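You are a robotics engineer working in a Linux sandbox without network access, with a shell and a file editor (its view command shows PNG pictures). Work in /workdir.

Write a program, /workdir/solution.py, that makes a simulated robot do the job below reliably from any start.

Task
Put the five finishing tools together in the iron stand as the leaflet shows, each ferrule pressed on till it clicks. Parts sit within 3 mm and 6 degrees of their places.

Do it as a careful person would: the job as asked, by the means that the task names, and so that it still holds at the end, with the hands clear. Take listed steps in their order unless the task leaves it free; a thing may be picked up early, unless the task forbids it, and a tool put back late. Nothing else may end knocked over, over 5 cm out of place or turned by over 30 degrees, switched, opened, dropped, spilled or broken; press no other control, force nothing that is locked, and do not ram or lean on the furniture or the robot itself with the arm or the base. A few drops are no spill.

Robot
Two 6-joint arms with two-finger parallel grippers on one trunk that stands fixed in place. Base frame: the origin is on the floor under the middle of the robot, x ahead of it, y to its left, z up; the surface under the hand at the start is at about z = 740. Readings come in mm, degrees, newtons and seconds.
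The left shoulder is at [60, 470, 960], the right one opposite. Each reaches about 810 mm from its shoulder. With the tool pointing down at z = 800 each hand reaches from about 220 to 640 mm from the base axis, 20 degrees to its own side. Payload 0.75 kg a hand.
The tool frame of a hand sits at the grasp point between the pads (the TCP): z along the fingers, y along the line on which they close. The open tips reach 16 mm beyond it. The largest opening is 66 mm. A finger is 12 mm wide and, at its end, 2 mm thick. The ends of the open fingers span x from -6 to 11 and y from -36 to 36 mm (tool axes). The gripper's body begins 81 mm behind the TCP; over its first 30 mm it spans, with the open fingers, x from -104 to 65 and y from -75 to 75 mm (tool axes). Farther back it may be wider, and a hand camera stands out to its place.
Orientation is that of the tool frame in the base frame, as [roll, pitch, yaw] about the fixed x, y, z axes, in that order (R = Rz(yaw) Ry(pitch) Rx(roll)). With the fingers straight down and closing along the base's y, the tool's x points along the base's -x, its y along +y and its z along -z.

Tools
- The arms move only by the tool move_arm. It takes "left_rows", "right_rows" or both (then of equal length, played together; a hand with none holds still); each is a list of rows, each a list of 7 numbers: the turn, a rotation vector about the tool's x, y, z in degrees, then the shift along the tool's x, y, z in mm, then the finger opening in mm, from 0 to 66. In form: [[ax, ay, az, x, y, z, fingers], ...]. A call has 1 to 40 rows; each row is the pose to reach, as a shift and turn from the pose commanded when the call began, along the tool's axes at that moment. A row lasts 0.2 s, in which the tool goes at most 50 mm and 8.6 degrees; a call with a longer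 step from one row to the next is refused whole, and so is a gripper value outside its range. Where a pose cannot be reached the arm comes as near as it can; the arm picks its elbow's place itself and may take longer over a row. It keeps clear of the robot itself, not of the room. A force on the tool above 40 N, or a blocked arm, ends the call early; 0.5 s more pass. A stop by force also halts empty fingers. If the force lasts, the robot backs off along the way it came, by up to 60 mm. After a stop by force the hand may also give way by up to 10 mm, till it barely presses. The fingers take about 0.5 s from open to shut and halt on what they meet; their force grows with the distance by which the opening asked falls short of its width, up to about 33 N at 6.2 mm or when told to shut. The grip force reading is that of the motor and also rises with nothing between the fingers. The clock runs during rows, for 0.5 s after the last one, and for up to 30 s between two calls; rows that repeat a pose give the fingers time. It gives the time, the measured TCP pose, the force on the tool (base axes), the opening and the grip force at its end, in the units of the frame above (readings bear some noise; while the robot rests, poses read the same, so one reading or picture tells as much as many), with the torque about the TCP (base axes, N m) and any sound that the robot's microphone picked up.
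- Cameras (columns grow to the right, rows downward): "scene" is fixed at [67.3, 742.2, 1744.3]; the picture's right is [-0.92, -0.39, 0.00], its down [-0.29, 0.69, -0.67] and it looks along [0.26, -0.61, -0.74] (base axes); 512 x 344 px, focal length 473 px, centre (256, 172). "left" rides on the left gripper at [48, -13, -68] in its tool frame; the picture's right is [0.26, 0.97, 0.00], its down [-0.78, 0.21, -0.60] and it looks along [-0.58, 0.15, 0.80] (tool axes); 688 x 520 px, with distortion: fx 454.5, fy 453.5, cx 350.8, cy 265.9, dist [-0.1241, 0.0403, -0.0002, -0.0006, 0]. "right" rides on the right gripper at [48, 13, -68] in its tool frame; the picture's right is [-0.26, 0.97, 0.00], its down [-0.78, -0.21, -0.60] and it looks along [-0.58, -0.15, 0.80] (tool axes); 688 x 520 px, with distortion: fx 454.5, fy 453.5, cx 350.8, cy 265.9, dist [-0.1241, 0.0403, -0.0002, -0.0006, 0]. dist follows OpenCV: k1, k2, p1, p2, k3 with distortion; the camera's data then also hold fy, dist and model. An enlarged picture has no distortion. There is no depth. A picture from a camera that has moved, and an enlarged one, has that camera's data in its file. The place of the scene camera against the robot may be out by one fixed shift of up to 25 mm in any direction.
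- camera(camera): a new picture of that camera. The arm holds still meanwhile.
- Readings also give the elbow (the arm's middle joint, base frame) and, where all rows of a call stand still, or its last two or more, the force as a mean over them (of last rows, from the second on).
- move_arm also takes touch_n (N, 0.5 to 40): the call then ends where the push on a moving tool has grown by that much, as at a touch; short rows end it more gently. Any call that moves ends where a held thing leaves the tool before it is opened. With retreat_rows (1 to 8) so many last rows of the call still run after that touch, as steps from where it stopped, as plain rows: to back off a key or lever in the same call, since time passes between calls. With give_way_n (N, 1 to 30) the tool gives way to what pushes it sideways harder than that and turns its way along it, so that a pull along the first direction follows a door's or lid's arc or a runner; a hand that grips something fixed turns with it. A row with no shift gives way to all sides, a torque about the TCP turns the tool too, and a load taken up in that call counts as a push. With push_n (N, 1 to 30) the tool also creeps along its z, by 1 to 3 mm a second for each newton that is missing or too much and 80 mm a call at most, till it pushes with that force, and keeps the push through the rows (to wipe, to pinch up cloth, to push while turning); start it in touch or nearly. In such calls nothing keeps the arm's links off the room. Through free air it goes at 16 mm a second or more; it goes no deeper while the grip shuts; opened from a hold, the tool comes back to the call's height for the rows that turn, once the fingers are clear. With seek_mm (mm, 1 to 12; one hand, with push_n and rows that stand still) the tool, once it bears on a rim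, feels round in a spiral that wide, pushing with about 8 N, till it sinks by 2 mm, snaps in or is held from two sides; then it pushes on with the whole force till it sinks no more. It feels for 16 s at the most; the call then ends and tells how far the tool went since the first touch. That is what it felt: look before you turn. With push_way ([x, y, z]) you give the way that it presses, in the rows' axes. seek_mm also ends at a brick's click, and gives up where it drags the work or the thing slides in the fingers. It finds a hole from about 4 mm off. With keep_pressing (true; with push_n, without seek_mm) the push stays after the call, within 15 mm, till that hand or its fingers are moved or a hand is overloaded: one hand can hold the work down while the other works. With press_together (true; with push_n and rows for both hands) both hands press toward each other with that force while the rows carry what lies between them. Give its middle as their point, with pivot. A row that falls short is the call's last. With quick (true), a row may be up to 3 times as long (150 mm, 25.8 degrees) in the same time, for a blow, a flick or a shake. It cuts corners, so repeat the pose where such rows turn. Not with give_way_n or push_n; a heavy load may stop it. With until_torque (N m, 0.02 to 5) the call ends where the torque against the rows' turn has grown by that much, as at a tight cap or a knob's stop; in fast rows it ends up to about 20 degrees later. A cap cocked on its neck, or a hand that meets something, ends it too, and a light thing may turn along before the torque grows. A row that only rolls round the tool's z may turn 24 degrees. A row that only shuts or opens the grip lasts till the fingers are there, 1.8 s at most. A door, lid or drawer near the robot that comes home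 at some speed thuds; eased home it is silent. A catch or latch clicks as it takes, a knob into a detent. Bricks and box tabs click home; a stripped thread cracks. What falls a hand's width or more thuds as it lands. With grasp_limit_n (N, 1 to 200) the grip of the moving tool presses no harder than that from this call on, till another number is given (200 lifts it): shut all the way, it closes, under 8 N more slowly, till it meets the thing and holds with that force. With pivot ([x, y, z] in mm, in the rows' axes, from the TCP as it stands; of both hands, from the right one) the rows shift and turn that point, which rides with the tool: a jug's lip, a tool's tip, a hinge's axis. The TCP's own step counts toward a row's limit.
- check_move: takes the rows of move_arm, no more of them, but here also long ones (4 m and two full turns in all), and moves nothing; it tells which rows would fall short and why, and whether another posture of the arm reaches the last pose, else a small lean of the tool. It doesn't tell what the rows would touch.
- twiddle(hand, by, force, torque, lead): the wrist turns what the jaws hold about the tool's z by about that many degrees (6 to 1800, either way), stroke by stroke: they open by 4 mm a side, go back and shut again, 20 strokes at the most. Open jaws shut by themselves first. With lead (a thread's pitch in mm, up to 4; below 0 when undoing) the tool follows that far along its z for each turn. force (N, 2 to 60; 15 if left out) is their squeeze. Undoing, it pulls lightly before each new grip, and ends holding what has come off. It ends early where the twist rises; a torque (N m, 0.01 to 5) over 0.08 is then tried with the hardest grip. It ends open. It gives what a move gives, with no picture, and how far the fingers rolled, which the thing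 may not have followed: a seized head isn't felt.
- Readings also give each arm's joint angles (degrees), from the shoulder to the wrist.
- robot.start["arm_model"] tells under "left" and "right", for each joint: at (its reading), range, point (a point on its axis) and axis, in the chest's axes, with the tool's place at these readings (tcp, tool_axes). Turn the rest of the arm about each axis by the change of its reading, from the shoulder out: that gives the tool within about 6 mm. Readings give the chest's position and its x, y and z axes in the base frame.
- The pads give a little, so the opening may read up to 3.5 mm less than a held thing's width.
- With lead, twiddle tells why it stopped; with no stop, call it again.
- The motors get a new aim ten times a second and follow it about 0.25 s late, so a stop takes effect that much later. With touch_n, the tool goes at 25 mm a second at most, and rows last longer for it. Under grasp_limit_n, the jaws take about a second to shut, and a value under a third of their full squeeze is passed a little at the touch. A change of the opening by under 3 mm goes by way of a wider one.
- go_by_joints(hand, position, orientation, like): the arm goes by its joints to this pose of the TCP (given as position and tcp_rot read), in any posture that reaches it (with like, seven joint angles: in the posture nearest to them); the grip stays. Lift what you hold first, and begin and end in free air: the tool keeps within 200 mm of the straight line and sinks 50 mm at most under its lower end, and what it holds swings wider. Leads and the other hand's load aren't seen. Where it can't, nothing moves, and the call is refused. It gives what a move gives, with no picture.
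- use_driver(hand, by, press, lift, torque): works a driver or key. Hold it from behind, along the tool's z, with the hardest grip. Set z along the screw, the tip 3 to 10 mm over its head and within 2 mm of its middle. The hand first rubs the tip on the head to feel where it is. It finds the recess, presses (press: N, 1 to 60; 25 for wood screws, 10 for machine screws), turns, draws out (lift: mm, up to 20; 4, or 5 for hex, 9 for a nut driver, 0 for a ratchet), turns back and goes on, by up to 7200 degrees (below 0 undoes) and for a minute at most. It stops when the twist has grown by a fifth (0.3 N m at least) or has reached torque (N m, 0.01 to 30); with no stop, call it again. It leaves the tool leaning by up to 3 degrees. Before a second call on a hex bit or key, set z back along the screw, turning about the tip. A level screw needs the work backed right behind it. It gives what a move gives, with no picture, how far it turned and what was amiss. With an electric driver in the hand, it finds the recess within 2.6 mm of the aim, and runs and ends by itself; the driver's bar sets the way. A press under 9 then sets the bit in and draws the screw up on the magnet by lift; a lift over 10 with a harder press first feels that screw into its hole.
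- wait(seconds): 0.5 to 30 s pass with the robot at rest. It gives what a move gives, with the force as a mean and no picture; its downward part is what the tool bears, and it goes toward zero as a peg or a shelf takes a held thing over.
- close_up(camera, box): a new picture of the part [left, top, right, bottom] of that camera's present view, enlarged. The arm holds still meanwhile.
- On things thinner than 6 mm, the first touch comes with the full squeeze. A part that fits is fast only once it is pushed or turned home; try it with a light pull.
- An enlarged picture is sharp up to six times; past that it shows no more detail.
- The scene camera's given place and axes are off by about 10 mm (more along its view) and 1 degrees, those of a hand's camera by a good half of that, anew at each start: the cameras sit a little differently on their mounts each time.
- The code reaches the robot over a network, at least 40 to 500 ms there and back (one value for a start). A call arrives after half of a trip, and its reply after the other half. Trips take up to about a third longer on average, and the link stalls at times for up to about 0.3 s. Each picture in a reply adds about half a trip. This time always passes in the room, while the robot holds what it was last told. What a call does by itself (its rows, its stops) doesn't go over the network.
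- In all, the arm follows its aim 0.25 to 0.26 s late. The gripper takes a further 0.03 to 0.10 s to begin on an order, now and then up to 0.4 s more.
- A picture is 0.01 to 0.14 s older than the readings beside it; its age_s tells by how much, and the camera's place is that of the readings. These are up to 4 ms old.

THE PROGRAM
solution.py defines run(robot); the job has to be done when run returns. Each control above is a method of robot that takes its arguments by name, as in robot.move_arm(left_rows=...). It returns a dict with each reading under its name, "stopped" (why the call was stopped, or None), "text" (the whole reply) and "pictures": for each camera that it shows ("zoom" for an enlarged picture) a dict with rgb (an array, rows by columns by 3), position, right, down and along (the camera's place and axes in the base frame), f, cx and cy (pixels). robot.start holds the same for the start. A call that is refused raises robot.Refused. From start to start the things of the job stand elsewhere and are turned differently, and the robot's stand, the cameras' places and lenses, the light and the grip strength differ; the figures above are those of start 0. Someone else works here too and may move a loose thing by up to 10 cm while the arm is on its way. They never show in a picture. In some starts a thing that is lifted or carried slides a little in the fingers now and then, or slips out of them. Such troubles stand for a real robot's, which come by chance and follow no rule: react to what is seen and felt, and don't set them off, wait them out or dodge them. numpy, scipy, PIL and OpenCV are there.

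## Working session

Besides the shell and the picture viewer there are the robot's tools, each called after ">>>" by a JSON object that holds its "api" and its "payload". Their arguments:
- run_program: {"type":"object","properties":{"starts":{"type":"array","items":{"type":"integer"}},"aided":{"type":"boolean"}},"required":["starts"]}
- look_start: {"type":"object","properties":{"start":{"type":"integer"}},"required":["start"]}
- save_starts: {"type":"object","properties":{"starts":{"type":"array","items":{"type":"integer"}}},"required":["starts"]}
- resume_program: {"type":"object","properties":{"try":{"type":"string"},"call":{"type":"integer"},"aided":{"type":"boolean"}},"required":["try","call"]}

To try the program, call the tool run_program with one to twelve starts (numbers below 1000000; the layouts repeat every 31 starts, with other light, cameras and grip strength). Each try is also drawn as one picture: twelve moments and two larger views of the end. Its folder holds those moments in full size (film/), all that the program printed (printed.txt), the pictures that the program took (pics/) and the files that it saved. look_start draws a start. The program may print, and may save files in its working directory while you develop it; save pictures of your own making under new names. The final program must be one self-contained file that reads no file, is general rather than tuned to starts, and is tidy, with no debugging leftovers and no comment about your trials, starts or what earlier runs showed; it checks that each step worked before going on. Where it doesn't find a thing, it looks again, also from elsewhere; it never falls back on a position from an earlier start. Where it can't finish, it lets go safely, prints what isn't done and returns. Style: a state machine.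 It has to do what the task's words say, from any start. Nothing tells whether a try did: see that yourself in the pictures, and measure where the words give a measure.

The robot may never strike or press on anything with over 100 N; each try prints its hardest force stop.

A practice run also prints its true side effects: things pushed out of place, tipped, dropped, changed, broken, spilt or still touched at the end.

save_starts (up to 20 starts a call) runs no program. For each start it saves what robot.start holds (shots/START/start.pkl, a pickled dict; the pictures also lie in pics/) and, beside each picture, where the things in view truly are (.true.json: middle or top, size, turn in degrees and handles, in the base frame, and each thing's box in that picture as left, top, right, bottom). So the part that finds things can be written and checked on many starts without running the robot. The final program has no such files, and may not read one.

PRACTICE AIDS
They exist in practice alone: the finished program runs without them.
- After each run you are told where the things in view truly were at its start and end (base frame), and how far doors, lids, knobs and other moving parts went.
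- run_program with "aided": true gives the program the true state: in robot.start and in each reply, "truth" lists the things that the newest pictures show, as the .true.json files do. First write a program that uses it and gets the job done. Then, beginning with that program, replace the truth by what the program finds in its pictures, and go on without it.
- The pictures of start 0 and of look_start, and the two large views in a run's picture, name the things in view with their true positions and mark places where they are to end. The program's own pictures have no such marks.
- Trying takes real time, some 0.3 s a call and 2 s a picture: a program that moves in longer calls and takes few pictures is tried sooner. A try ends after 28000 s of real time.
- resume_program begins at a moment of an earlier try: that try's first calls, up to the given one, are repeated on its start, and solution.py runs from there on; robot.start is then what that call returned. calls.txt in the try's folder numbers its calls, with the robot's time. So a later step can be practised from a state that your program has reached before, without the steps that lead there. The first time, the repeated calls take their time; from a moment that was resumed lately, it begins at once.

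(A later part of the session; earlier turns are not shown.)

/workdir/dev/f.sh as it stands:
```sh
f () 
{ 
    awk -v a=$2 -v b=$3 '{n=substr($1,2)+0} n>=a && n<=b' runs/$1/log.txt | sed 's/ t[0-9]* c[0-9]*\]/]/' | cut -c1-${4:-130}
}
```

>>> {"api": "run_program", "payload": {"starts": [184,185,186,187,188,189,190,191,192,193,194,195]}}

```text
start 184: the program ran to its end; ended at 1064 s after 732 calls; force stops 0; side effects: none; picture: runs/041_start184/film.png
truly, at the start (base frame, mm): iron tool stand middle [584.0, 99.0, 757.0], turned -89.0 degrees; red handle middle [674.0, 384.0, 785.0], turned -19.0 degrees; star head middle [467.0, 33.0, 749.0], turned 146.0 degrees; yellow handle middle [607.0, 306.0, 785.0], turned 56.0 degrees; ring head middle [488.0, -41.0, 748.0], turned -141.0 degrees; green handle middle [375.0, 237.0, 785.0], turned -57.0 degrees; bar head middle [587.0, -65.0, 746.0], turned 101.0 degrees; blue handle middle [451.0, 251.0, 785.0], turned -116.0 degrees; cross head middle [573.0, -230.0, 748.0], turned 91.0 degrees; white handle middle [475.0, 194.0, 785.0], turned -24.0 degrees; triangle head middle [392.0, 70.0, 750.0], turned -51.0 degrees; ferrule middle [625.0, 359.0, 747.0], turned 136.0 degrees; ferrule middle [516.0, -204.0, 747.0], turned 164.0 degrees; ferrule middle [453.0, 115.0, 747.0], turned 35.0 degrees; ferrule middle [457.0, -182.0, 747.0], turned 131.0 degrees; ferrule middle [401.0, 9.0, 747.0], turned 164.0 degrees
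truly, at the end (base frame, mm): iron tool stand middle [584.0, 99.0, 757.0], turned -89.0 degrees; red handle middle [583.0, 199.0, 795.0], turned -42.0 degrees; star head middle [582.0, 199.0, 845.0], turned 126.0 degrees; yellow handle middle [583.0, 149.0, 795.0], turned -2.0 degrees; ring head middle [583.0, 150.0, 845.0], turned 160.0 degrees; green handle middle [583.0, 99.0, 795.0], turned 100.0 degrees; bar head middle [583.0, 99.0, 845.0], turned -90.0 degrees; blue handle middle [584.0, 49.0, 795.0], turned 28.0 degrees; cross head middle [585.0, 49.0, 845.0], turned 91.0 degrees; white handle middle [585.0, -1.0, 795.0], turned 84.0 degrees; triangle head middle [583.0, -4.0, 845.0], turned 150.0 degrees; ferrule middle [583.0, 99.0, 833.0], turned 174.0 degrees; ferrule middle [584.0, 49.0, 833.0], turned -172.0 degrees; ferrule middle [583.0, 149.0, 833.0], turned 52.0 degrees; ferrule middle [585.0, -1.0, 833.0], turned 60.0 degrees; ferrule middle [583.0, 199.0, 833.0], turned -116.0 degrees
truly, parts that move: brown mailer left inner wall turns from 90 (shut) to 0 (open) degrees: -0 at the start, -0 to -0 on the way, -0 at the end

start 185: the program ran to its end; ended at 1553 s after 894 calls; force stops 0; side effects: none; picture: runs/041_start185/film.png
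truly, at the start (base frame, mm): iron tool stand middle [491.0, 78.0, 757.0], turned -93.0 degrees; red handle middle [570.0, 175.0, 785.0], turned 96.0 degrees; star head middle [510.0, -223.0, 749.0], turned 133.0 degrees; yellow handle middle [331.0, 165.0, 785.0], turned 91.0 degrees; ring head middle [467.0, -74.0, 748.0], turned -14.0 degrees; green handle middle [247.0, 167.0, 785.0], turned 57.0 degrees; bar head middle [406.0, 177.0, 746.0], turned 145.0 degrees; blue handle middle [316.0, 364.0, 785.0], turned -10.0 degrees; cross head middle [284.0, 49.0, 748.0], turned -170.0 degrees; white handle middle [305.0, 122.0, 785.0], turned 160.0 degrees; triangle head middle [376.0, 62.0, 750.0], turned 35.0 degrees; ferrule middle [576.0, -59.0, 747.0], turned 127.0 degrees; ferrule middle [362.0, -33.0, 747.0], turned 6.0 degrees; ferrule middle [393.0, 334.0, 747.0], turned -159.0 degrees; ferrule middle [399.0, -44.0, 747.0], turned 88.0 degrees; ferrule middle [560.0, -6.0, 747.0], turned 144.0 degrees
truly, at the end (base frame, mm): iron tool stand middle [491.0, 78.0, 757.0], turned -93.0 degrees; red handle middle [497.0, 178.0, 795.0], turned 87.0 degrees; star head middle [497.0, 180.0, 845.0], turned -21.0 degrees; yellow handle middle [494.0, 128.0, 795.0], turned 124.0 degrees; ring head middle [494.0, 128.0, 845.0], turned -105.0 degrees; green handle middle [491.0, 78.0, 795.0], turned 24.0 degrees; bar head middle [491.0, 79.0, 845.0], turned 87.0 degrees; blue handle middle [488.0, 28.0, 795.0], turned 66.0 degrees; cross head middle [488.0, 28.0, 845.0], turned 87.0 degrees; white handle middle [485.0, -21.0, 795.0], turned -3.0 degrees; triangle head middle [483.0, -24.0, 845.0], turned 145.0 degrees; ferrule middle [488.0, 28.0, 833.0],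 turned -168.0 degrees; ferrule middle [497.0, 178.0, 833.0], turned -20.0 degrees; ferrule middle [494.0, 128.0, 833.0], turned 72.0 degrees; ferrule middle [485.0, -21.0, 833.0], turned 93.0 degrees; ferrule middle [491.0, 78.0, 833.0], turned 131.0 degrees

start 186: the program ran to its end; ended at 972 s after 612 calls; force stops 0; side effects: none; picture: runs/041_start186/film.png
truly, at the start (base frame, mm): iron tool stand middle [510.0, 30.0, 757.0], turned -90.0 degrees; red handle middle [580.0, 164.0, 785.0], turned -111.0 degrees; star head middle [327.0, -52.0, 749.0], turned -35.0 degrees; yellow handle middle [334.0, -1.0, 785.0], turned -89.0 degrees; ring head middle [419.0, 197.0, 748.0], turned 107.0 degrees; green handle middle [312.0, 218.0, 785.0], turned -180.0 degrees; bar head middle [287.0, -138.0, 746.0], turned 52.0 degrees; blue handle middle [572.0, 49.0, 785.0], turned 55.0 degrees; cross head middle [377.0, 131.0, 748.0], turned -113.0 degrees; white handle middle [420.0, 28.0, 785.0], turned 95.0 degrees; triangle head middle [342.0, -215.0, 750.0], turned 169.0 degrees; ferrule middle [398.0, 68.0, 747.0], turned 90.0 degrees; ferrule middle [570.0, 117.0, 747.0], turned -118.0 degrees; ferrule middle [547.0, 274.0, 747.0], turned 27.0 degrees; ferrule middle [369.0, 219.0, 747.0], turned -4.0 degrees; ferrule middle [415.0, -51.0, 747.0], turned -62.0 degrees
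truly, at the end (base frame, mm): iron tool stand middle [510.0, 30.0, 757.0], turned -90.0 degrees; red handle middle [510.0, 130.0, 795.0], turned -121.0 degrees; star head middle [509.0, 129.0, 845.0], turned 127.0 degrees; yellow handle middle [510.0, 80.0, 795.0], turned -89.0 degrees; ring head middle [510.0, 80.0, 845.0], turned 132.0 degrees; green handle middle [510.0, 30.0, 795.0], turned -58.0 degrees; bar head middle [510.0, 29.0, 845.0], turned 90.0 degrees; blue handle middle [510.0, -20.0, 795.0], turned 139.0 degrees; cross head middle [511.0, -20.0, 845.0], turned 90.0 degrees; white handle middle [510.0, -70.0, 795.0], turned 89.0 degrees; triangle head middle [508.0, -73.0, 845.0], turned 150.0 degrees; ferrule middle [510.0, 130.0, 833.0], turned 133.0 degrees; ferrule middle [510.0, 80.0, 833.0], turned -177.0 degrees; ferrule middle [510.0, 30.0, 833.0], turned 40.0 degrees; ferrule middle [510.0, -70.0, 833.0], turned -137.0 degrees; ferrule middle [510.0, -20.0, 833.0], turned -24.0 degrees

start 187: the program ran to its end; ended at 1556 s after 900 calls; force stops 0; side effects: none; picture: runs/041_start187/film.png
truly, at the start (base frame, mm): iron tool stand middle [511.0, 54.0, 757.0], turned 91.0 degrees; red handle middle [453.0, 27.0, 785.0], turned 44.0 degrees; star head middle [410.0, -41.0, 749.0], turned -110.0 degrees; yellow handle middle [479.0, 271.0, 785.0], turned -82.0 degrees; ring head middle [575.0, -49.0, 748.0], turned 138.0 degrees; green handle middle [444.0, 128.0, 785.0], turned 112.0 degrees; bar head middle [573.0, -136.0, 762.0], turned 45.0 degrees; blue handle middle [581.0, 272.0, 785.0], turned 86.0 degrees; cross head middle [338.0, 108.0, 748.0], turned 30.0 degrees; white handle middle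 [358.0, 30.0, 785.0], turned 171.0 degrees; triangle head middle [563.0, -212.0, 750.0], turned 93.0 degrees; ferrule middle [313.0, -19.0, 747.0], turned -166.0 degrees; ferrule middle [395.0, -92.0, 747.0], turned 161.0 degrees; ferrule middle [631.0, -238.0, 747.0], turned 18.0 degrees; ferrule middle [574.0, 113.0, 747.0], turned -169.0 degrees; ferrule middle [360.0, -229.0, 747.0], turned 90.0 degrees
truly, at the end (base frame, mm): iron tool stand middle [511.0, 54.0, 757.0], turned 91.0 degrees; red handle middle [512.0, -46.0, 795.0], turned 34.0 degrees; star head middle [512.0, -45.0, 845.0], turned 18.0 degrees; yellow handle middle [511.0, 4.0, 795.0], turned 7.0 degrees; ring head middle [511.0, 4.0, 845.0], turned 81.0 degrees; green handle middle [511.0, 54.0, 795.0], turned 103.0 degrees; bar head middle [511.0, 54.0, 845.0], turned 90.0 degrees; blue handle middle [510.0, 104.0, 795.0], turned 67.0 degrees; cross head middle [511.0, 104.0, 845.0], turned 91.0 degrees; white handle middle [510.0, 153.0, 795.0], turned -169.0 degrees; triangle head middle [512.0, 156.0, 845.0], turned -29.0 degrees; ferrule middle [511.0, 4.0, 833.0], turned -179.0 degrees; ferrule middle [512.0, -46.0, 833.0], turned 150.0 degrees; ferrule middle [510.0, 104.0, 833.0], turned 60.0 degrees; ferrule middle [510.0, 153.0, 833.0], turned 136.0 degrees; ferrule middle [511.0, 54.0, 833.0], turned 180.0 degrees

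start 188: the program ran to its end; ended at 1094 s after 707 calls; force stops 0; side effects: none; picture: runs/041_start188/film.png
truly, at the start (base frame, mm): iron tool stand middle [514.0, 38.0, 757.0], turned -91.0 degrees; red handle middle [449.0, 114.0, 785.0], turned -64.0 degrees; star head middle [606.0, -228.0, 749.0], turned -5.0 degrees; yellow handle middle [578.0, 224.0, 785.0], turned -41.0 degrees; ring head middle [257.0, -13.0, 748.0], turned 12.0 degrees; green handle middle [448.0, 230.0, 785.0], turned -108.0 degrees; bar head middle [569.0, -128.0, 746.0], turned -97.0 degrees; blue handle middle [429.0, 169.0, 785.0], turned -84.0 degrees; cross head middle [376.0, -31.0, 748.0], turned 176.0 degrees; white handle middle [415.0, 65.0, 785.0], turned 73.0 degrees; triangle head middle [509.0, -227.0, 750.0], turned 61.0 degrees; ferrule middle [339.0, 53.0, 747.0], turned -171.0 degrees; ferrule middle [580.0, 107.0, 747.0], turned -154.0 degrees; ferrule middle [377.0, 286.0, 747.0], turned -133.0 degrees; ferrule middle [358.0, -267.0, 747.0], turned -116.0 degrees; ferrule middle [375.0, 119.0, 747.0], turned -133.0 degrees
truly, at the end (base frame, mm): iron tool stand middle [514.0, 38.0, 757.0], turned -91.0 degrees; red handle middle [516.0, 138.0, 795.0], turned -74.0 degrees; star head middle [515.0, 137.0, 845.0], turned 125.0 degrees; yellow handle middle [515.0, 88.0, 795.0], turned -137.0 degrees; ring head middle [515.0, 88.0, 845.0], turned 125.0 degrees; green handle middle [514.0, 38.0, 795.0], turned -137.0 degrees; bar head middle [514.0, 39.0, 845.0], turned 90.0 degrees; blue handle middle [512.0, -11.0, 795.0], turned 48.0 degrees; cross head middle [513.0, -11.0, 845.0], turned 88.0 degrees; white handle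 middle [511.0, -61.0, 795.0], turned 51.0 degrees; triangle head middle [509.0, -64.0, 845.0], turned 148.0 degrees; ferrule middle [514.0, 38.0, 833.0], turned 163.0 degrees; ferrule middle [516.0, 138.0, 833.0], turned 81.0 degrees; ferrule middle [515.0, 88.0, 833.0], turned -11.0 degrees; ferrule middle [512.0, -11.0, 833.0], turned -14.0 degrees; ferrule middle [511.0, -61.0, 833.0], turned 137.0 degrees
truly, parts that move: brown mailer left inner wall turns from 90 (shut) to 0 (open) degrees: -0 at the start, -0 to -0 on the way, -0 at the end; brown mailer left back ear turns from 90 (shut) to 0 (open) degrees: 0 at the start, 0 to 0 on the way, 0 at the end

start 189: the program ran to its end; ended at 1199 s after 766 calls; force stops 0; side effects: none; picture: runs/041_start189/film.png
truly, at the start (base frame, mm): iron tool stand middle [475.0, 122.0, 757.0], turned 92.0 degrees; red handle middle [436.0, 353.0, 785.0], turned -81.0 degrees; star head middle [423.0, -137.0, 749.0], turned -5.0 degrees; yellow handle middle [409.0, 25.0, 785.0], turned -157.0 degrees; ring head middle [271.0, -39.0, 748.0], turned 25.0 degrees; green handle middle [532.0, 279.0, 785.0], turned -105.0 degrees; bar head middle [527.0, -142.0, 746.0], turned 127.0 degrees; blue handle middle [580.0, 175.0, 785.0], turned 152.0 degrees; cross head middle [382.0, 157.0, 748.0], turned 12.0 degrees; white handle middle [570.0, 60.0, 785.0], turned 60.0 degrees; triangle head middle [321.0, -53.0, 750.0], turned 125.0 degrees; ferrule middle [578.0, 382.0, 747.0], turned -177.0 degrees; ferrule middle [311.0, 234.0, 747.0], turned 173.0 degrees; ferrule middle [357.0, 76.0, 747.0], turned 40.0 degrees; ferrule middle [590.0, 125.0, 747.0], turned 45.0 degrees;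 ferrule middle [348.0, 248.0, 747.0], turned 74.0 degrees
truly, at the end (base frame, mm): iron tool stand middle [475.0, 122.0, 757.0], turned 92.0 degrees; red handle middle [479.0, 22.0, 795.0], turned -104.0 degrees; star head middle [478.0, 22.0, 845.0], turned 93.0 degrees; yellow handle middle [478.0, 72.0, 795.0], turned -148.0 degrees; ring head middle [477.0, 71.0, 845.0], turned 110.0 degrees; green handle middle [475.0, 122.0, 795.0], turned -128.0 degrees; bar head middle [475.0, 122.0, 845.0], turned 92.0 degrees; blue handle middle [473.0, 172.0, 795.0], turned 145.0 degrees; cross head middle [473.0, 172.0, 845.0], turned 92.0 degrees; white handle middle [471.0, 221.0, 795.0], turned -44.0 degrees; triangle head middle [473.0, 224.0, 845.0], turned -28.0 degrees; ferrule middle [475.0, 122.0, 833.0], turned -9.0 degrees; ferrule middle [473.0, 172.0, 833.0], turned 29.0 degrees; ferrule middle [471.0, 221.0, 833.0], turned -21.0 degrees; ferrule middle [479.0, 22.0, 833.0], turned 72.0 degrees; ferrule middle [478.0, 72.0, 833.0], turned 118.0 degrees
truly, parts that move: brown mailer left back ear turns from 90 (shut) to 0 (open) degrees: 0 at the start, 0 to 0 on the way, 0 at the end; brown mailer left outer wall turns from 90 (shut) to 0 (open) degrees: -0 at the start, -0 to -0 on the way, -0 at the end; brown mailer left inner wall turns from 90 (shut) to 0 (open) degrees: -0 at the start, -0 to -0 on the way, -0 at the end

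start 190: the program ran to its end; ended at 1234 s after 715 calls; force stops 0; side effects: none; picture: runs/041_start190/film.png
truly, at the start (base frame, mm): iron tool stand middle [511.0, 122.0, 757.0], turned -88.0 degrees; red handle middle [324.0, 344.0, 785.0], turned 10.0 degrees; star head middle [405.0, 101.0, 749.0], turned 75.0 degrees; yellow handle middle [554.0, 415.0, 785.0], turned -49.0 degrees; ring head middle [535.0, -26.0, 748.0], turned 12.0 degrees; green handle middle [446.0, 250.0, 785.0], turned 79.0 degrees; bar head middle [409.0, -153.0, 746.0], turned -178.0 degrees; blue handle middle [385.0, 347.0, 785.0], turned 134.0 degrees; cross head middle [405.0, 167.0, 748.0], turned 85.0 degrees; white handle middle [643.0, 383.0, 785.0], turned -12.0 degrees; triangle head middle [333.0, -118.0, 750.0], turned 162.0 degrees; ferrule middle [509.0, 314.0, 747.0], turned -82.0 degrees; ferrule middle [271.0, -19.0, 747.0], turned -64.0 degrees; ferrule middle [584.0, 116.0, 747.0], turned 96.0 degrees; ferrule middle [315.0, 152.0, 747.0], turned 84.0 degrees; ferrule middle [355.0, 220.0, 747.0], turned 96.0 degrees
truly, at the end (base frame, mm): iron tool stand middle [511.0, 122.0, 757.0], turned -88.0 degrees; red handle middle [507.0, 222.0, 795.0], turned 118.0 degrees; star head middle [506.0, 222.0, 845.0], turned 127.0 degrees; yellow handle middle [510.0, 173.0, 795.0], turned -88.0 degrees; ring head middle [510.0, 172.0, 845.0], turned -113.0 degrees; green handle middle [511.0, 123.0, 795.0], turned 61.0 degrees; bar head middle [512.0, 123.0, 845.0], turned 90.0 degrees; blue handle middle [513.0, 73.0, 795.0], turned 112.0 degrees; cross head middle [514.0, 73.0, 845.0], turned 91.0 degrees; white handle middle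 [515.0, 23.0, 795.0], turned -77.0 degrees; triangle head middle [514.0, 20.0, 845.0], turned 152.0 degrees; ferrule middle [510.0, 173.0, 833.0], turned -155.0 degrees; ferrule middle [515.0, 23.0, 833.0], turned -43.0 degrees; ferrule middle [507.0, 222.0, 833.0], turned -72.0 degrees; ferrule middle [513.0, 73.0, 833.0], turned -17.0 degrees; ferrule middle [511.0, 123.0, 833.0], turned -176.0 degrees
truly, parts that move: brown mailer left inner wall turns from 90 (shut) to 0 (open) degrees: -0 at the start, -0 to -0 on the way, -0 at the end

start 191: the program ran to its end; ended at 988 s after 698 calls; force stops 0; side effects: none; picture: runs/041_start191/film.png
truly, at the start (base frame, mm): iron tool stand middle [492.0, 26.0, 757.0], turned 96.0 degrees; red handle middle [548.0, 265.0, 785.0], turned -135.0 degrees; star head middle [323.0, -197.0, 749.0], turned 152.0 degrees; yellow handle middle [493.0, 185.0, 785.0], turned -120.0 degrees; ring head middle [353.0, -259.0, 748.0], turned 85.0 degrees; green handle middle [278.0, 45.0, 785.0], turned 107.0 degrees; bar head middle [379.0, -21.0, 746.0], turned -42.0 degrees; blue handle middle [413.0, 248.0, 785.0], turned 37.0 degrees; cross head middle [410.0, -97.0, 748.0], turned -17.0 degrees; white handle middle [420.0, 97.0, 785.0], turned 98.0 degrees; triangle head middle [555.0, -111.0, 750.0], turned -164.0 degrees; ferrule middle [579.0, 87.0, 747.0], turned 15.0 degrees; ferrule middle [629.0, 328.0, 747.0], turned -50.0 degrees; ferrule middle [427.0, 140.0, 747.0], turned 168.0 degrees; ferrule middle [321.0, -29.0, 747.0], turned -123.0 degrees; ferrule middle [338.0, 81.0, 747.0], turned -29.0 degrees
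truly, at the end (base frame, mm): iron tool stand middle [492.0, 26.0, 757.0], turned 96.0 degrees; red handle middle [504.0, -73.0, 795.0], turned -64.0 degrees; star head middle [504.0, -75.0, 845.0], turned 168.0 degrees; yellow handle middle [498.0, -24.0, 795.0], turned -135.0 degrees; ring head middle [498.0, -24.0, 845.0], turned 87.0 degrees; green handle middle [493.0, 26.0, 795.0], turned 124.0 degrees; bar head middle [493.0, 25.0, 845.0], turned 96.0 degrees; blue handle middle [487.0, 75.0, 795.0], turned 5.0 degrees; cross head middle [487.0, 75.0, 845.0], turned 97.0 degrees; white handle middle [482.0, 125.0, 795.0], turned 104.0 degrees; triangle head middle [482.0, 128.0, 845.0], turned -23.0 degrees; ferrule middle [498.0, -24.0, 833.0], turned 19.0 degrees; ferrule middle [493.0, 26.0, 833.0], turned -154.0 degrees; ferrule middle [504.0, -73.0, 833.0], turned 53.0 degrees; ferrule middle [482.0, 125.0, 833.0], turned -18.0 degrees; ferrule middle [487.0, 75.0, 833.0], turned -70.0 degrees

start 192: the program ran to its end; ended at 1069 s after 741 calls; force stops 0; side effects: none; picture: runs/041_start192/film.png
truly, at the start (base frame, mm): iron tool stand middle [560.0, 180.0, 757.0], turned -90.0 degrees; red handle middle [539.0, 375.0, 785.0], turned 41.0 degrees; star head middle [617.0, -65.0, 749.0], turned -88.0 degrees; yellow handle middle [457.0, 211.0, 785.0], turned 30.0 degrees; ring head middle [478.0, -86.0, 748.0], turned -93.0 degrees; green handle middle [599.0, 399.0, 785.0], turned -17.0 degrees; bar head middle [372.0, -88.0, 746.0], turned -166.0 degrees; blue handle middle [632.0, 181.0, 785.0], turned 174.0 degrees; cross head middle [587.0, 26.0, 748.0], turned 35.0 degrees; white handle middle [632.0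, 134.0, 785.0], turned -174.0 degrees; ferrule middle [634.0, 350.0, 747.0], turned 31.0 degrees; ferrule middle [382.0, 169.0, 747.0], turned 30.0 degrees; ferrule middle [501.0, 68.0, 747.0], turned -88.0 degrees; ferrule middle [496.0, 137.0, 747.0], turned -126.0 degrees; ferrule middle [619.0, -142.0, 747.0], turned -41.0 degrees; letter m type middle [485.0, 520.0, 752.0], turned -90.0 degrees
truly, at the end (base frame, mm): iron tool stand middle [560.0, 180.0, 757.0], turned -90.0 degrees; red handle middle [560.0, 280.0, 795.0], turned 45.0 degrees; star head middle [561.0, 279.0, 845.0], turned -163.0 degrees; yellow handle middle [560.0, 230.0, 795.0], turned 42.0 degrees; ring head middle [560.0, 229.0, 845.0], turned 126.0 degrees; green handle middle [560.0, 180.0, 795.0], turned -109.0 degrees; bar head middle [560.0, 180.0, 845.0], turned 90.0 degrees; blue handle middle [560.0, 130.0, 795.0], turned -129.0 degrees; cross head middle [560.0, 130.0, 845.0], turned 0.0 degrees; white handle middle [560.0, 80.0, 795.0], turned -104.0 degrees; triangle head middle [558.0, 77.0, 845.0], turned 150.0 degrees; ferrule middle [560.0, 180.0, 833.0], turned 26.0 degrees; ferrule middle [560.0, 130.0, 833.0], turned -53.0 degrees; ferrule middle [560.0, 280.0, 833.0], turned -29.0 degrees; ferrule middle [560.0, 230.0, 833.0], turned -45.0 degrees; ferrule middle [560.0, 81.0, 833.0], turned 8.0 degrees
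truly, parts that move: brown mailer left wall top turns from 90 (shut) to 0 (open) degrees: -0 at the start, -0 to -0 on the way, -0 at the end; brown mailer left outer wall turns from 90 (shut) to 0 (open) degrees: -0 at the start, -0 to -0 on the way, -0 at the end; brown mailer left inner wall turns from 90 (shut) to 0 (open) degrees: -0 at the start, -0 to -0 on the way, -0 at the end; brown mailer left lid wing turns from 90 (shut) to 0 (open) degrees: 0 at the start, 0 to 0 on the way, 0 at the end

start 193: the program ran to its end; ended at 968 s after 678 calls; force stops 0; side effects: none; picture: runs/041_start193/film.png
truly, at the start (base frame, mm): iron tool stand middle [510.0, 30.0, 757.0], turned -90.0 degrees; red handle middle [573.0, 50.0, 785.0], turned 13.0 degrees; star head middle [437.0, -13.0, 749.0], turned -32.0 degrees; yellow handle middle [423.0, 55.0, 785.0], turned -66.0 degrees; ring head middle [281.0, 75.0, 748.0], turned -143.0 degrees; green handle middle [422.0, 264.0, 785.0], turned 164.0 degrees; bar head middle [293.0, -132.0, 750.0], turned -171.0 degrees; blue handle middle [454.0, 135.0, 785.0], turned -172.0 degrees; cross head middle [353.0, -56.0, 748.0], turned -81.0 degrees; white handle middle [318.0, 236.0, 785.0], turned 111.0 degrees; triangle head middle [519.0, -243.0, 750.0], turned -48.0 degrees; ferrule middle [534.0, 245.0, 747.0], turned -146.0 degrees; ferrule middle [297.0, -164.0, 747.0], turned 108.0 degrees; ferrule middle [558.0, 188.0, 747.0], turned -151.0 degrees; ferrule middle [332.0, 90.0, 747.0], turned -115.0 degrees; ferrule middle [582.0, 143.0, 747.0], turned -82.0 degrees
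truly, at the end (base frame, mm): iron tool stand middle [510.0, 30.0, 757.0], turned -90.0 degrees; red handle middle [510.0, 130.0, 795.0], turned -48.0 degrees; star head middle [509.0, 129.0, 845.0], turned 126.0 degrees; yellow handle middle [510.0, 80.0, 795.0], turned -43.0 degrees; ring head middle [510.0, 80.0, 845.0], turned 129.0 degrees; green handle middle [510.0, 30.0, 795.0], turned 148.0 degrees; bar head middle [510.0, 30.0, 845.0], turned 90.0 degrees; blue handle middle [510.0, -20.0, 795.0], turned -112.0 degrees; cross head middle [511.0, -20.0, 845.0], turned 180.0 degrees; white handle middle [510.0, -70.0, 795.0], turned -113.0 degrees; triangle head middle [509.0, -72.0, 845.0], turned 150.0 degrees; ferrule middle [510.0, -70.0, 833.0], turned 109.0 degrees; ferrule middle [510.0, -20.0, 833.0], turned 63.0 degrees; ferrule middle [510.0, 80.0, 833.0], turned -160.0 degrees; ferrule middle [510.0, 30.0, 833.0], turned -21.0 degrees; ferrule middle [510.0, 130.0, 833.0], turned -64.0 degrees
truly, parts that move: brown mailer left inner wall turns from 90 (shut) to 0 (open) degrees: -0 at the start, -0 to -0 on the way, -0 at the end

start 194: the program ran to its end; ended at 1043 s after 656 calls; force stops 0; side effects: none; picture: runs/041_start194/film.png
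truly, at the start (base frame, mm): iron tool stand middle [487.0, -7.0, 757.0], turned -92.0 degrees; red handle middle [352.0, -44.0, 785.0], turned 115.0 degrees; star head middle [313.0, -191.0, 749.0], turned 66.0 degrees; yellow handle middle [520.0, 196.0, 785.0], turned -77.0 degrees; ring head middle [569.0, -19.0, 748.0], turned -5.0 degrees; green handle middle [607.0, 334.0, 785.0], turned 21.0 degrees; bar head middle [593.0, -230.0, 746.0], turned 62.0 degrees; blue handle middle [361.0, 12.0, 785.0], turned 83.0 degrees; cross head middle [272.0, -29.0, 748.0], turned 111.0 degrees; white handle middle [419.0, 144.0, 785.0], turned 136.0 degrees; triangle head middle [414.0, -72.0, 750.0], turned -40.0 degrees; ferrule middle [425.0, 263.0, 747.0], turned -98.0 degrees; ferrule middle [284.0, 174.0, 747.0], turned 18.0 degrees; ferrule middle [317.0, 128.0, 747.0], turned -67.0 degrees; ferrule middle [406.0, -241.0, 747.0], turned -47.0 degrees; ferrule middle [368.0, 114.0, 747.0], turned 35.0 degrees
truly, at the end (base frame, mm): iron tool stand middle [487.0, -7.0, 757.0], turned -92.0 degrees; red handle middle [491.0, 93.0, 795.0], turned 143.0 degrees; star head middle [490.0, 92.0, 845.0], turned 124.0 degrees; yellow handle middle [489.0, 43.0, 795.0], turned -133.0 degrees; ring head middle [489.0, 44.0, 845.0], turned 78.0 degrees; green handle middle [487.0, -7.0, 795.0], turned -53.0 degrees; bar head middle [487.0, -7.0, 845.0], turned 88.0 degrees; blue handle middle [485.0, -57.0, 795.0], turned 71.0 degrees; cross head middle [485.0, -57.0, 845.0], turned 87.0 degrees; white handle middle [483.0, -107.0, 795.0], turned -142.0 degrees; triangle head middle [481.0, -110.0, 845.0], turned 148.0 degrees; ferrule middle [491.0, 93.0, 833.0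], turned 65.0 degrees; ferrule middle [489.0, 43.0, 833.0], turned -149.0 degrees; ferrule middle [487.0, -7.0, 833.0], turned -14.0 degrees; ferrule middle [483.0, -107.0, 833.0], turned -62.0 degrees; ferrule middle [485.0, -57.0, 833.0], turned 95.0 degrees

start 195: the program ran to its end; ended at 1213 s after 710 calls; force stops 0; side effects: none; picture: runs/041_start195/film.png
truly, at the start (base frame, mm): iron tool stand middle [510.0, 30.0, 757.0], turned -90.0 degrees; red handle middle [560.0, 185.0, 785.0], turned -78.0 degrees; star head middle [433.0, -50.0, 749.0], turned 21.0 degrees; yellow handle middle [454.0, 212.0, 785.0], turned 75.0 degrees; ring head middle [527.0, -266.0, 748.0], turned 41.0 degrees; green handle middle [513.0, 239.0, 785.0], turned -95.0 degrees; bar head middle [414.0, 31.0, 746.0], turned -174.0 degrees; blue handle middle [413.0, 292.0, 785.0], turned -2.0 degrees; cross head middle [576.0, -23.0, 748.0], turned 136.0 degrees; white handle middle [357.0, 186.0, 785.0], turned 4.0 degrees; triangle head middle [372.0, -61.0, 750.0], turned -72.0 degrees; ferrule middle [272.0, 147.0, 747.0], turned -9.0 degrees; ferrule middle [404.0, 112.0, 747.0], turned 64.0 degrees; ferrule middle [578.0, 61.0, 747.0], turned 103.0 degrees; ferrule middle [635.0, -270.0, 747.0], turned 143.0 degrees; ferrule middle [366.0, 29.0, 747.0], turned -106.0 degrees
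truly, at the end (base frame, mm): iron tool stand middle [510.0, 30.0, 757.0], turned -90.0 degrees; red handle middle [511.0, 130.0, 795.0], turned -101.0 degrees; star head middle [509.0, 129.0, 845.0], turned 126.0 degrees; yellow handle middle [510.0, 80.0, 795.0], turned 17.0 degrees; ring head middle [511.0, 80.0, 845.0], turned 113.0 degrees; green handle middle [510.0, 30.0, 795.0], turned 31.0 degrees; bar head middle [510.0, 30.0, 845.0], turned 91.0 degrees; blue handle middle [510.0, -20.0, 795.0], turned -85.0 degrees; cross head middle [510.0, -20.0, 845.0], turned 180.0 degrees; white handle middle [510.0, -70.0, 795.0], turned 153.0 degrees; triangle head middle [509.0, -73.0, 845.0], turned 150.0 degrees; ferrule middle [510.0, -70.0, 833.0], turned -112.0 degrees; ferrule middle [511.0, 130.0, 833.0], turned 78.0 degrees; ferrule middle [510.0, 80.0, 833.0], turned 43.0 degrees; ferrule middle [510.0, -20.0, 833.0], turned -141.0 degrees; ferrule middle [510.0, 30.0, 833.0], turned -165.0 degrees
```

```bash
cd /workdir && cat dev/summ.sh && dev/summ.sh 041 "" 110 10; for d in runs/041_*; do echo $d; cat $d/printed.txt | head -5; done
```

```text
#!/bin/bash
# usage: summ.sh RUNNUMBER [pattern]
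cd /workdir
for d in runs/$1_start*; do echo "== ${d#runs/} $(grep -h 'END ' $d/log.txt | grep -v MEND | cut -c1-70) | dips $(grep -c ' dip ' $d/log.txt) relay $(grep -c RELAY $d/log.txt) search $(grep -c SEARCH $d/log.txt) tang $(grep -c 'PICK.* w6 ' $d/log.txt)"; grep -h "${2:-MISHAP\|CRASH\|CAPPED\|SHOVE\|MEND\|STOPPED\|REFUSED\|DOUBT}" $d/log.txt | sed 's/ t[0-9]* c[0-9]*\]/]/' | cut -c1-${3:-90} | head -${4:-12}; done
== 041_start184 [732 t1064 c133] END real 24 min, rss 253 MB | dips 16 relay 2 search 1 tang 0
== 041_start185 [894 t1553 c251] END real 34 min, rss 267 MB | dips 15 relay 6 search 7 tang 0
== 041_start186 [612 t972 c119] END real 23 min, rss 258 MB | dips 16 relay 0 search 1 tang 0
== 041_start187 [900 t1556 c180] END real 33 min, rss 395 MB | dips 19 relay 5 search 3 tang 0
[431] MISHAP steer the hand is held up
[478] MISHAP seat the part sticks
[484] MISHAP steer the hand is held up
[663] MISHAP grip the part is not to be seen
[670] MISHAP grip the part is not to be seen
[710] MISHAP press the part slipped out
[711] STOPPED stopped in row 1 (right hand): the held thing left the tool; the commanded pose is now the measu
[713] MISHAP recover the move was stopped
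== 041_start188 [707 t1094 c136] END real 25 min, rss 280 MB | dips 19 relay 1 search 1 tang 0
[353] MISHAP grip the part is not to be seen
== 041_start189 [766 t1198 c156] END real 28 min, rss 272 MB | dips 15 relay 1 search 4 tang 0
[447] MISHAP grip the part is not to be seen
[454] MISHAP grip the part is not to be seen
== 041_start190 [715 t1234 c161] END real 28 min, rss 444 MB | dips 16 relay 1 search 3 tang 0
[65] SHOVE ring[532.0 -25.7 747.8] right cost 20.0 [-78.0   0.0   0.0] -> [475.7 -32.6 747.8]
[552] MISHAP grip the part is not to be seen
== 041_start191 [698 t988 c131] END real 23 min, rss 275 MB | dips 21 relay 1 search 0 tang 0
[55] DOUBT_STAND 
== 041_start192 [741 t1069 c141] END real 24 min, rss 250 MB | dips 17 relay 4 search 0 tang 0
== 041_start193 [678 t968 c132] END real 23 min, rss 258 MB | dips 15 relay 0 search 1 tang 0
[276] MISHAP grip the part is not to be seen
[511] MISHAP grip the part is not to be seen
[520] MISHAP grip the part has moved
[563] MEND the green tool's bar
== 041_start194 [656 t1043 c128] END real 24 min, rss 275 MB | dips 16 relay 1 search 1 tang 0
[525] MISHAP grip the part is not to be seen
== 041_start195 [710 t1213 c151] END real 27 min, rss 292 MB | dips 16 relay 3 search 1 tang 0
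[597] MISHAP fit the held part has shifted
runs/041_start184
runs/041_start185
runs/041_start186
runs/041_start187
runs/041_start188
runs/041_start189
runs/041_start190
runs/041_start191
runs/041_start192
runs/041_start193
runs/041_start194
runs/041_start195
```

```bash
cd /workdir && for r in 039 040 041; do echo $r $(cat runs/${r}_*/log.txt | grep -c "not to be seen") $(cat runs/${r}_*/log.txt | grep -c "has moved") $(cat runs/${r}_*/log.txt | grep -c "RELAY") $(cat runs/${r}_*/log.txt | grep -c "SEARCH"); done; . dev/f.sh; f 041_start187 405 500 170
```

```text
039 5 3 23 13
040 8 2 23 9
041 9 1 25 23
[409]   steer 0.9 5 [-0.5  0.2 -1.0  0.1  0.0 -0.2]
[410]   dip [ 0.2  0.6 -0.9]
[411]   press 3.5 went 4.8 [ 0.4 -0.8  5.7  0.1 -0.5 -0.4] F [1.0 1.6 1.7]
[411] SEAT depth 5.7
[412]   press 5.0 went 3.0 [-0.9 -0.8 -4.8  0.3 -0.4 -0.1] F [0.6 0.2 3.4]
[413]   press 5.0 went 4.6 [-0.1 -0.0 -0.2  0.6 -0.8  0.2] F [-6.8 -8.9  2.2]
[414]   press 2.7 went 0.2 [-0.4 -0.4  0.0  0.5 -0.7  0.1] F [-11.0 -14.1   3.4]
[415] HEARD heard: snap
[415]   press 4.5 went 0.8 [-0.7 -0.8  0.8  0.4 -0.7  0.2] F [-11.0 -12.9   3.9]
[416] RELEASE depth 14.1
[421] CHECK 
[422]  pic98 wide r stan:0.84/0.0 gree^:0.79/0.1 whit^:0.71/0.1 blue^:0.82/0.0 star:0.78/0.0 ferr^:0.95/0.6
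[423]  pic99 zoom r stan:0.90/0.0 gree^:0.69/0.1 blue^:0.80/0.0 ferr^:0.94/0.2
[423]   fault the green tool's ferrule None [0.3 0.5 0.1] tilt 0.1
[423] CHOOSE 
[423] PICK ferrule[573.2 107.6 746.6] left cost 4.5 w20 lean 12f cant 1 slot
[426]  pic100 wide l blue^:0.86/0.2 ferr:0.61/0.0
[428]  pic101 wide l stan:0.74/0.0 blue^:0.70/0.1 ferr:0.65/0.0
[431] MISHAP steer the hand is held up
[431] RECOVER 
[435]  pic102 wide l stan:0.61/1.0 blue^:0.82/0.0 ferr:0.60/0.0
[435] CHOOSE 
[435] PICK ferrule[ 628.2 -244.3  746.7] right cost 3.0 w20 lean 39f cant 0 slot
[438]  pic103 wide r ferr:0.81/0.0
[441]  pic104 wide r ferr:0.85/0.0
[444]   steer 0.8 1 [ 0.1  0.2 -0.5  1.7  0.5 -0.4]
[446]   width 17.8
[448] WEIGH_UP 
[449]  pic105 wide r ferr*:0.90/0.7
[449]   turn cost 3.4 lean 37f cant 1 pinch at [-0.0 -0.1  8.2]
[449] FIT the blue tool's ferrule
[452]  pic106 wide r whit^:0.76/1.2 blue^:0.81/1.1 ferr:0.82/1.3 ferr*:0.89/2.8
[457]  pic107 zoom r whit^:0.81/0.9 blue^:0.84/0.4 ferr:0.87/0.1 ferr*:0.89/0.3
[459]  pic108 zoom r stan:0.73/2.3 whit^:0.84/0.5 blue^:0.89/0.2 ferr:0.86/0.2 ferr*:0.93/0.6
[469]   steer 2.6 10 [-1.1 -0.4 -4.9 -0.3  0.2  1.1]
[470]   dip [ 0.7 -0.2 -1.3]
[471]   press 3.5 went 5.1 [-0.3 -1.0  6.4  0.1  0.0  0.8] F [5.4 5.9 1.5]
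[471] SEAT depth 6.4
[472]   press 5.0 went -4.7 [ -0.3  -0.6 -11.7   0.0  -0.2   1.0] F [-14.8 -19.4   5.4]
[473]   press 7.0 went -5.3 [ -1.5  -3.0 -17.0  -0.6   0.3   0.7] F [-3.9 -5.1  5.9]
[474]   press 9.0 went 4.1 [ -1.3  -1.5 -13.0  -0.1   0.2   0.7] F [ -9.1 -10.8   3.6]
[475]   press 9.0 went 0.0 [ -2.6  -3.0 -12.9  -0.6   0.6   0.8] F [ 7.6 10.3  6.5]
[476]   press 11.0 went -1.1 [  0.2  -1.4 -14.0  -0.3  -0.4   1.0] F [-20.3 -26.9   5.4]
[477]   press 13.0 went -5.1 [ -1.6  -2.9 -19.1  -0.8   0.2   1.0] F [-20.4 -27.3   6.7]
[478] MISHAP seat the part sticks
[478] RECOVER 
[479] WEIGH_UP 
[480]  pic109 wide r whit^:0.72/1.6 blue^:0.87/1.6 ferr:0.81/1.4 ferr*:0.92/0.4
[480]   turn cost 5.0 lean 37f cant 0 pinch at [-0.1  0.1 10.2]
[480] FIT the blue tool's ferrule
[482]  pic110 wide r stan:0.72/0.1 whit^:0.82/1.8 blue^:0.81/1.4 ferr:0.83/1.5 ferr*:0.90/0.6
[484] MISHAP steer the hand is held up
[484] RECOVER 
[485] WEIGH_UP 
[486]  pic111 wide r whit^:0.82/0.1 blue^:0.81/0.2 ferr:0.81/0.1 ferr*:0.91/0.4
[486]   turn cost inf lean 37f cant 0 pinch at [-0.1  0.1 10.2]
[486] RELAY 
[486]   turn cost inf lean 37f cant 0 pinch at [-0.1  0.1 10.2]
[486]   set down [290.0 180.0 740.0]
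[489]  pic112 wide r tria:0.87/0.1 ferr*:0.88/2.1
[493]   press 3.3 went 1.0 [ 1.1 -0.1 -0.8  0.0 -0.3  0.3] F [ -7.3 -13.7   7.1]
[494]   press 2.3 went -0.1 [-0.1 -0.4 -0.9 -0.1 -0.0  0.3] F [-4.3 -8.9  5.5]
[500]  pic113 wide r tria:0.84/0.1 ferr:0.86/0.2
[500] CHOOSE 
[500] PICK ferrule[289.9 180.2 746.8] left cost 0.8 w20 lean 11f cant 0 slot
```

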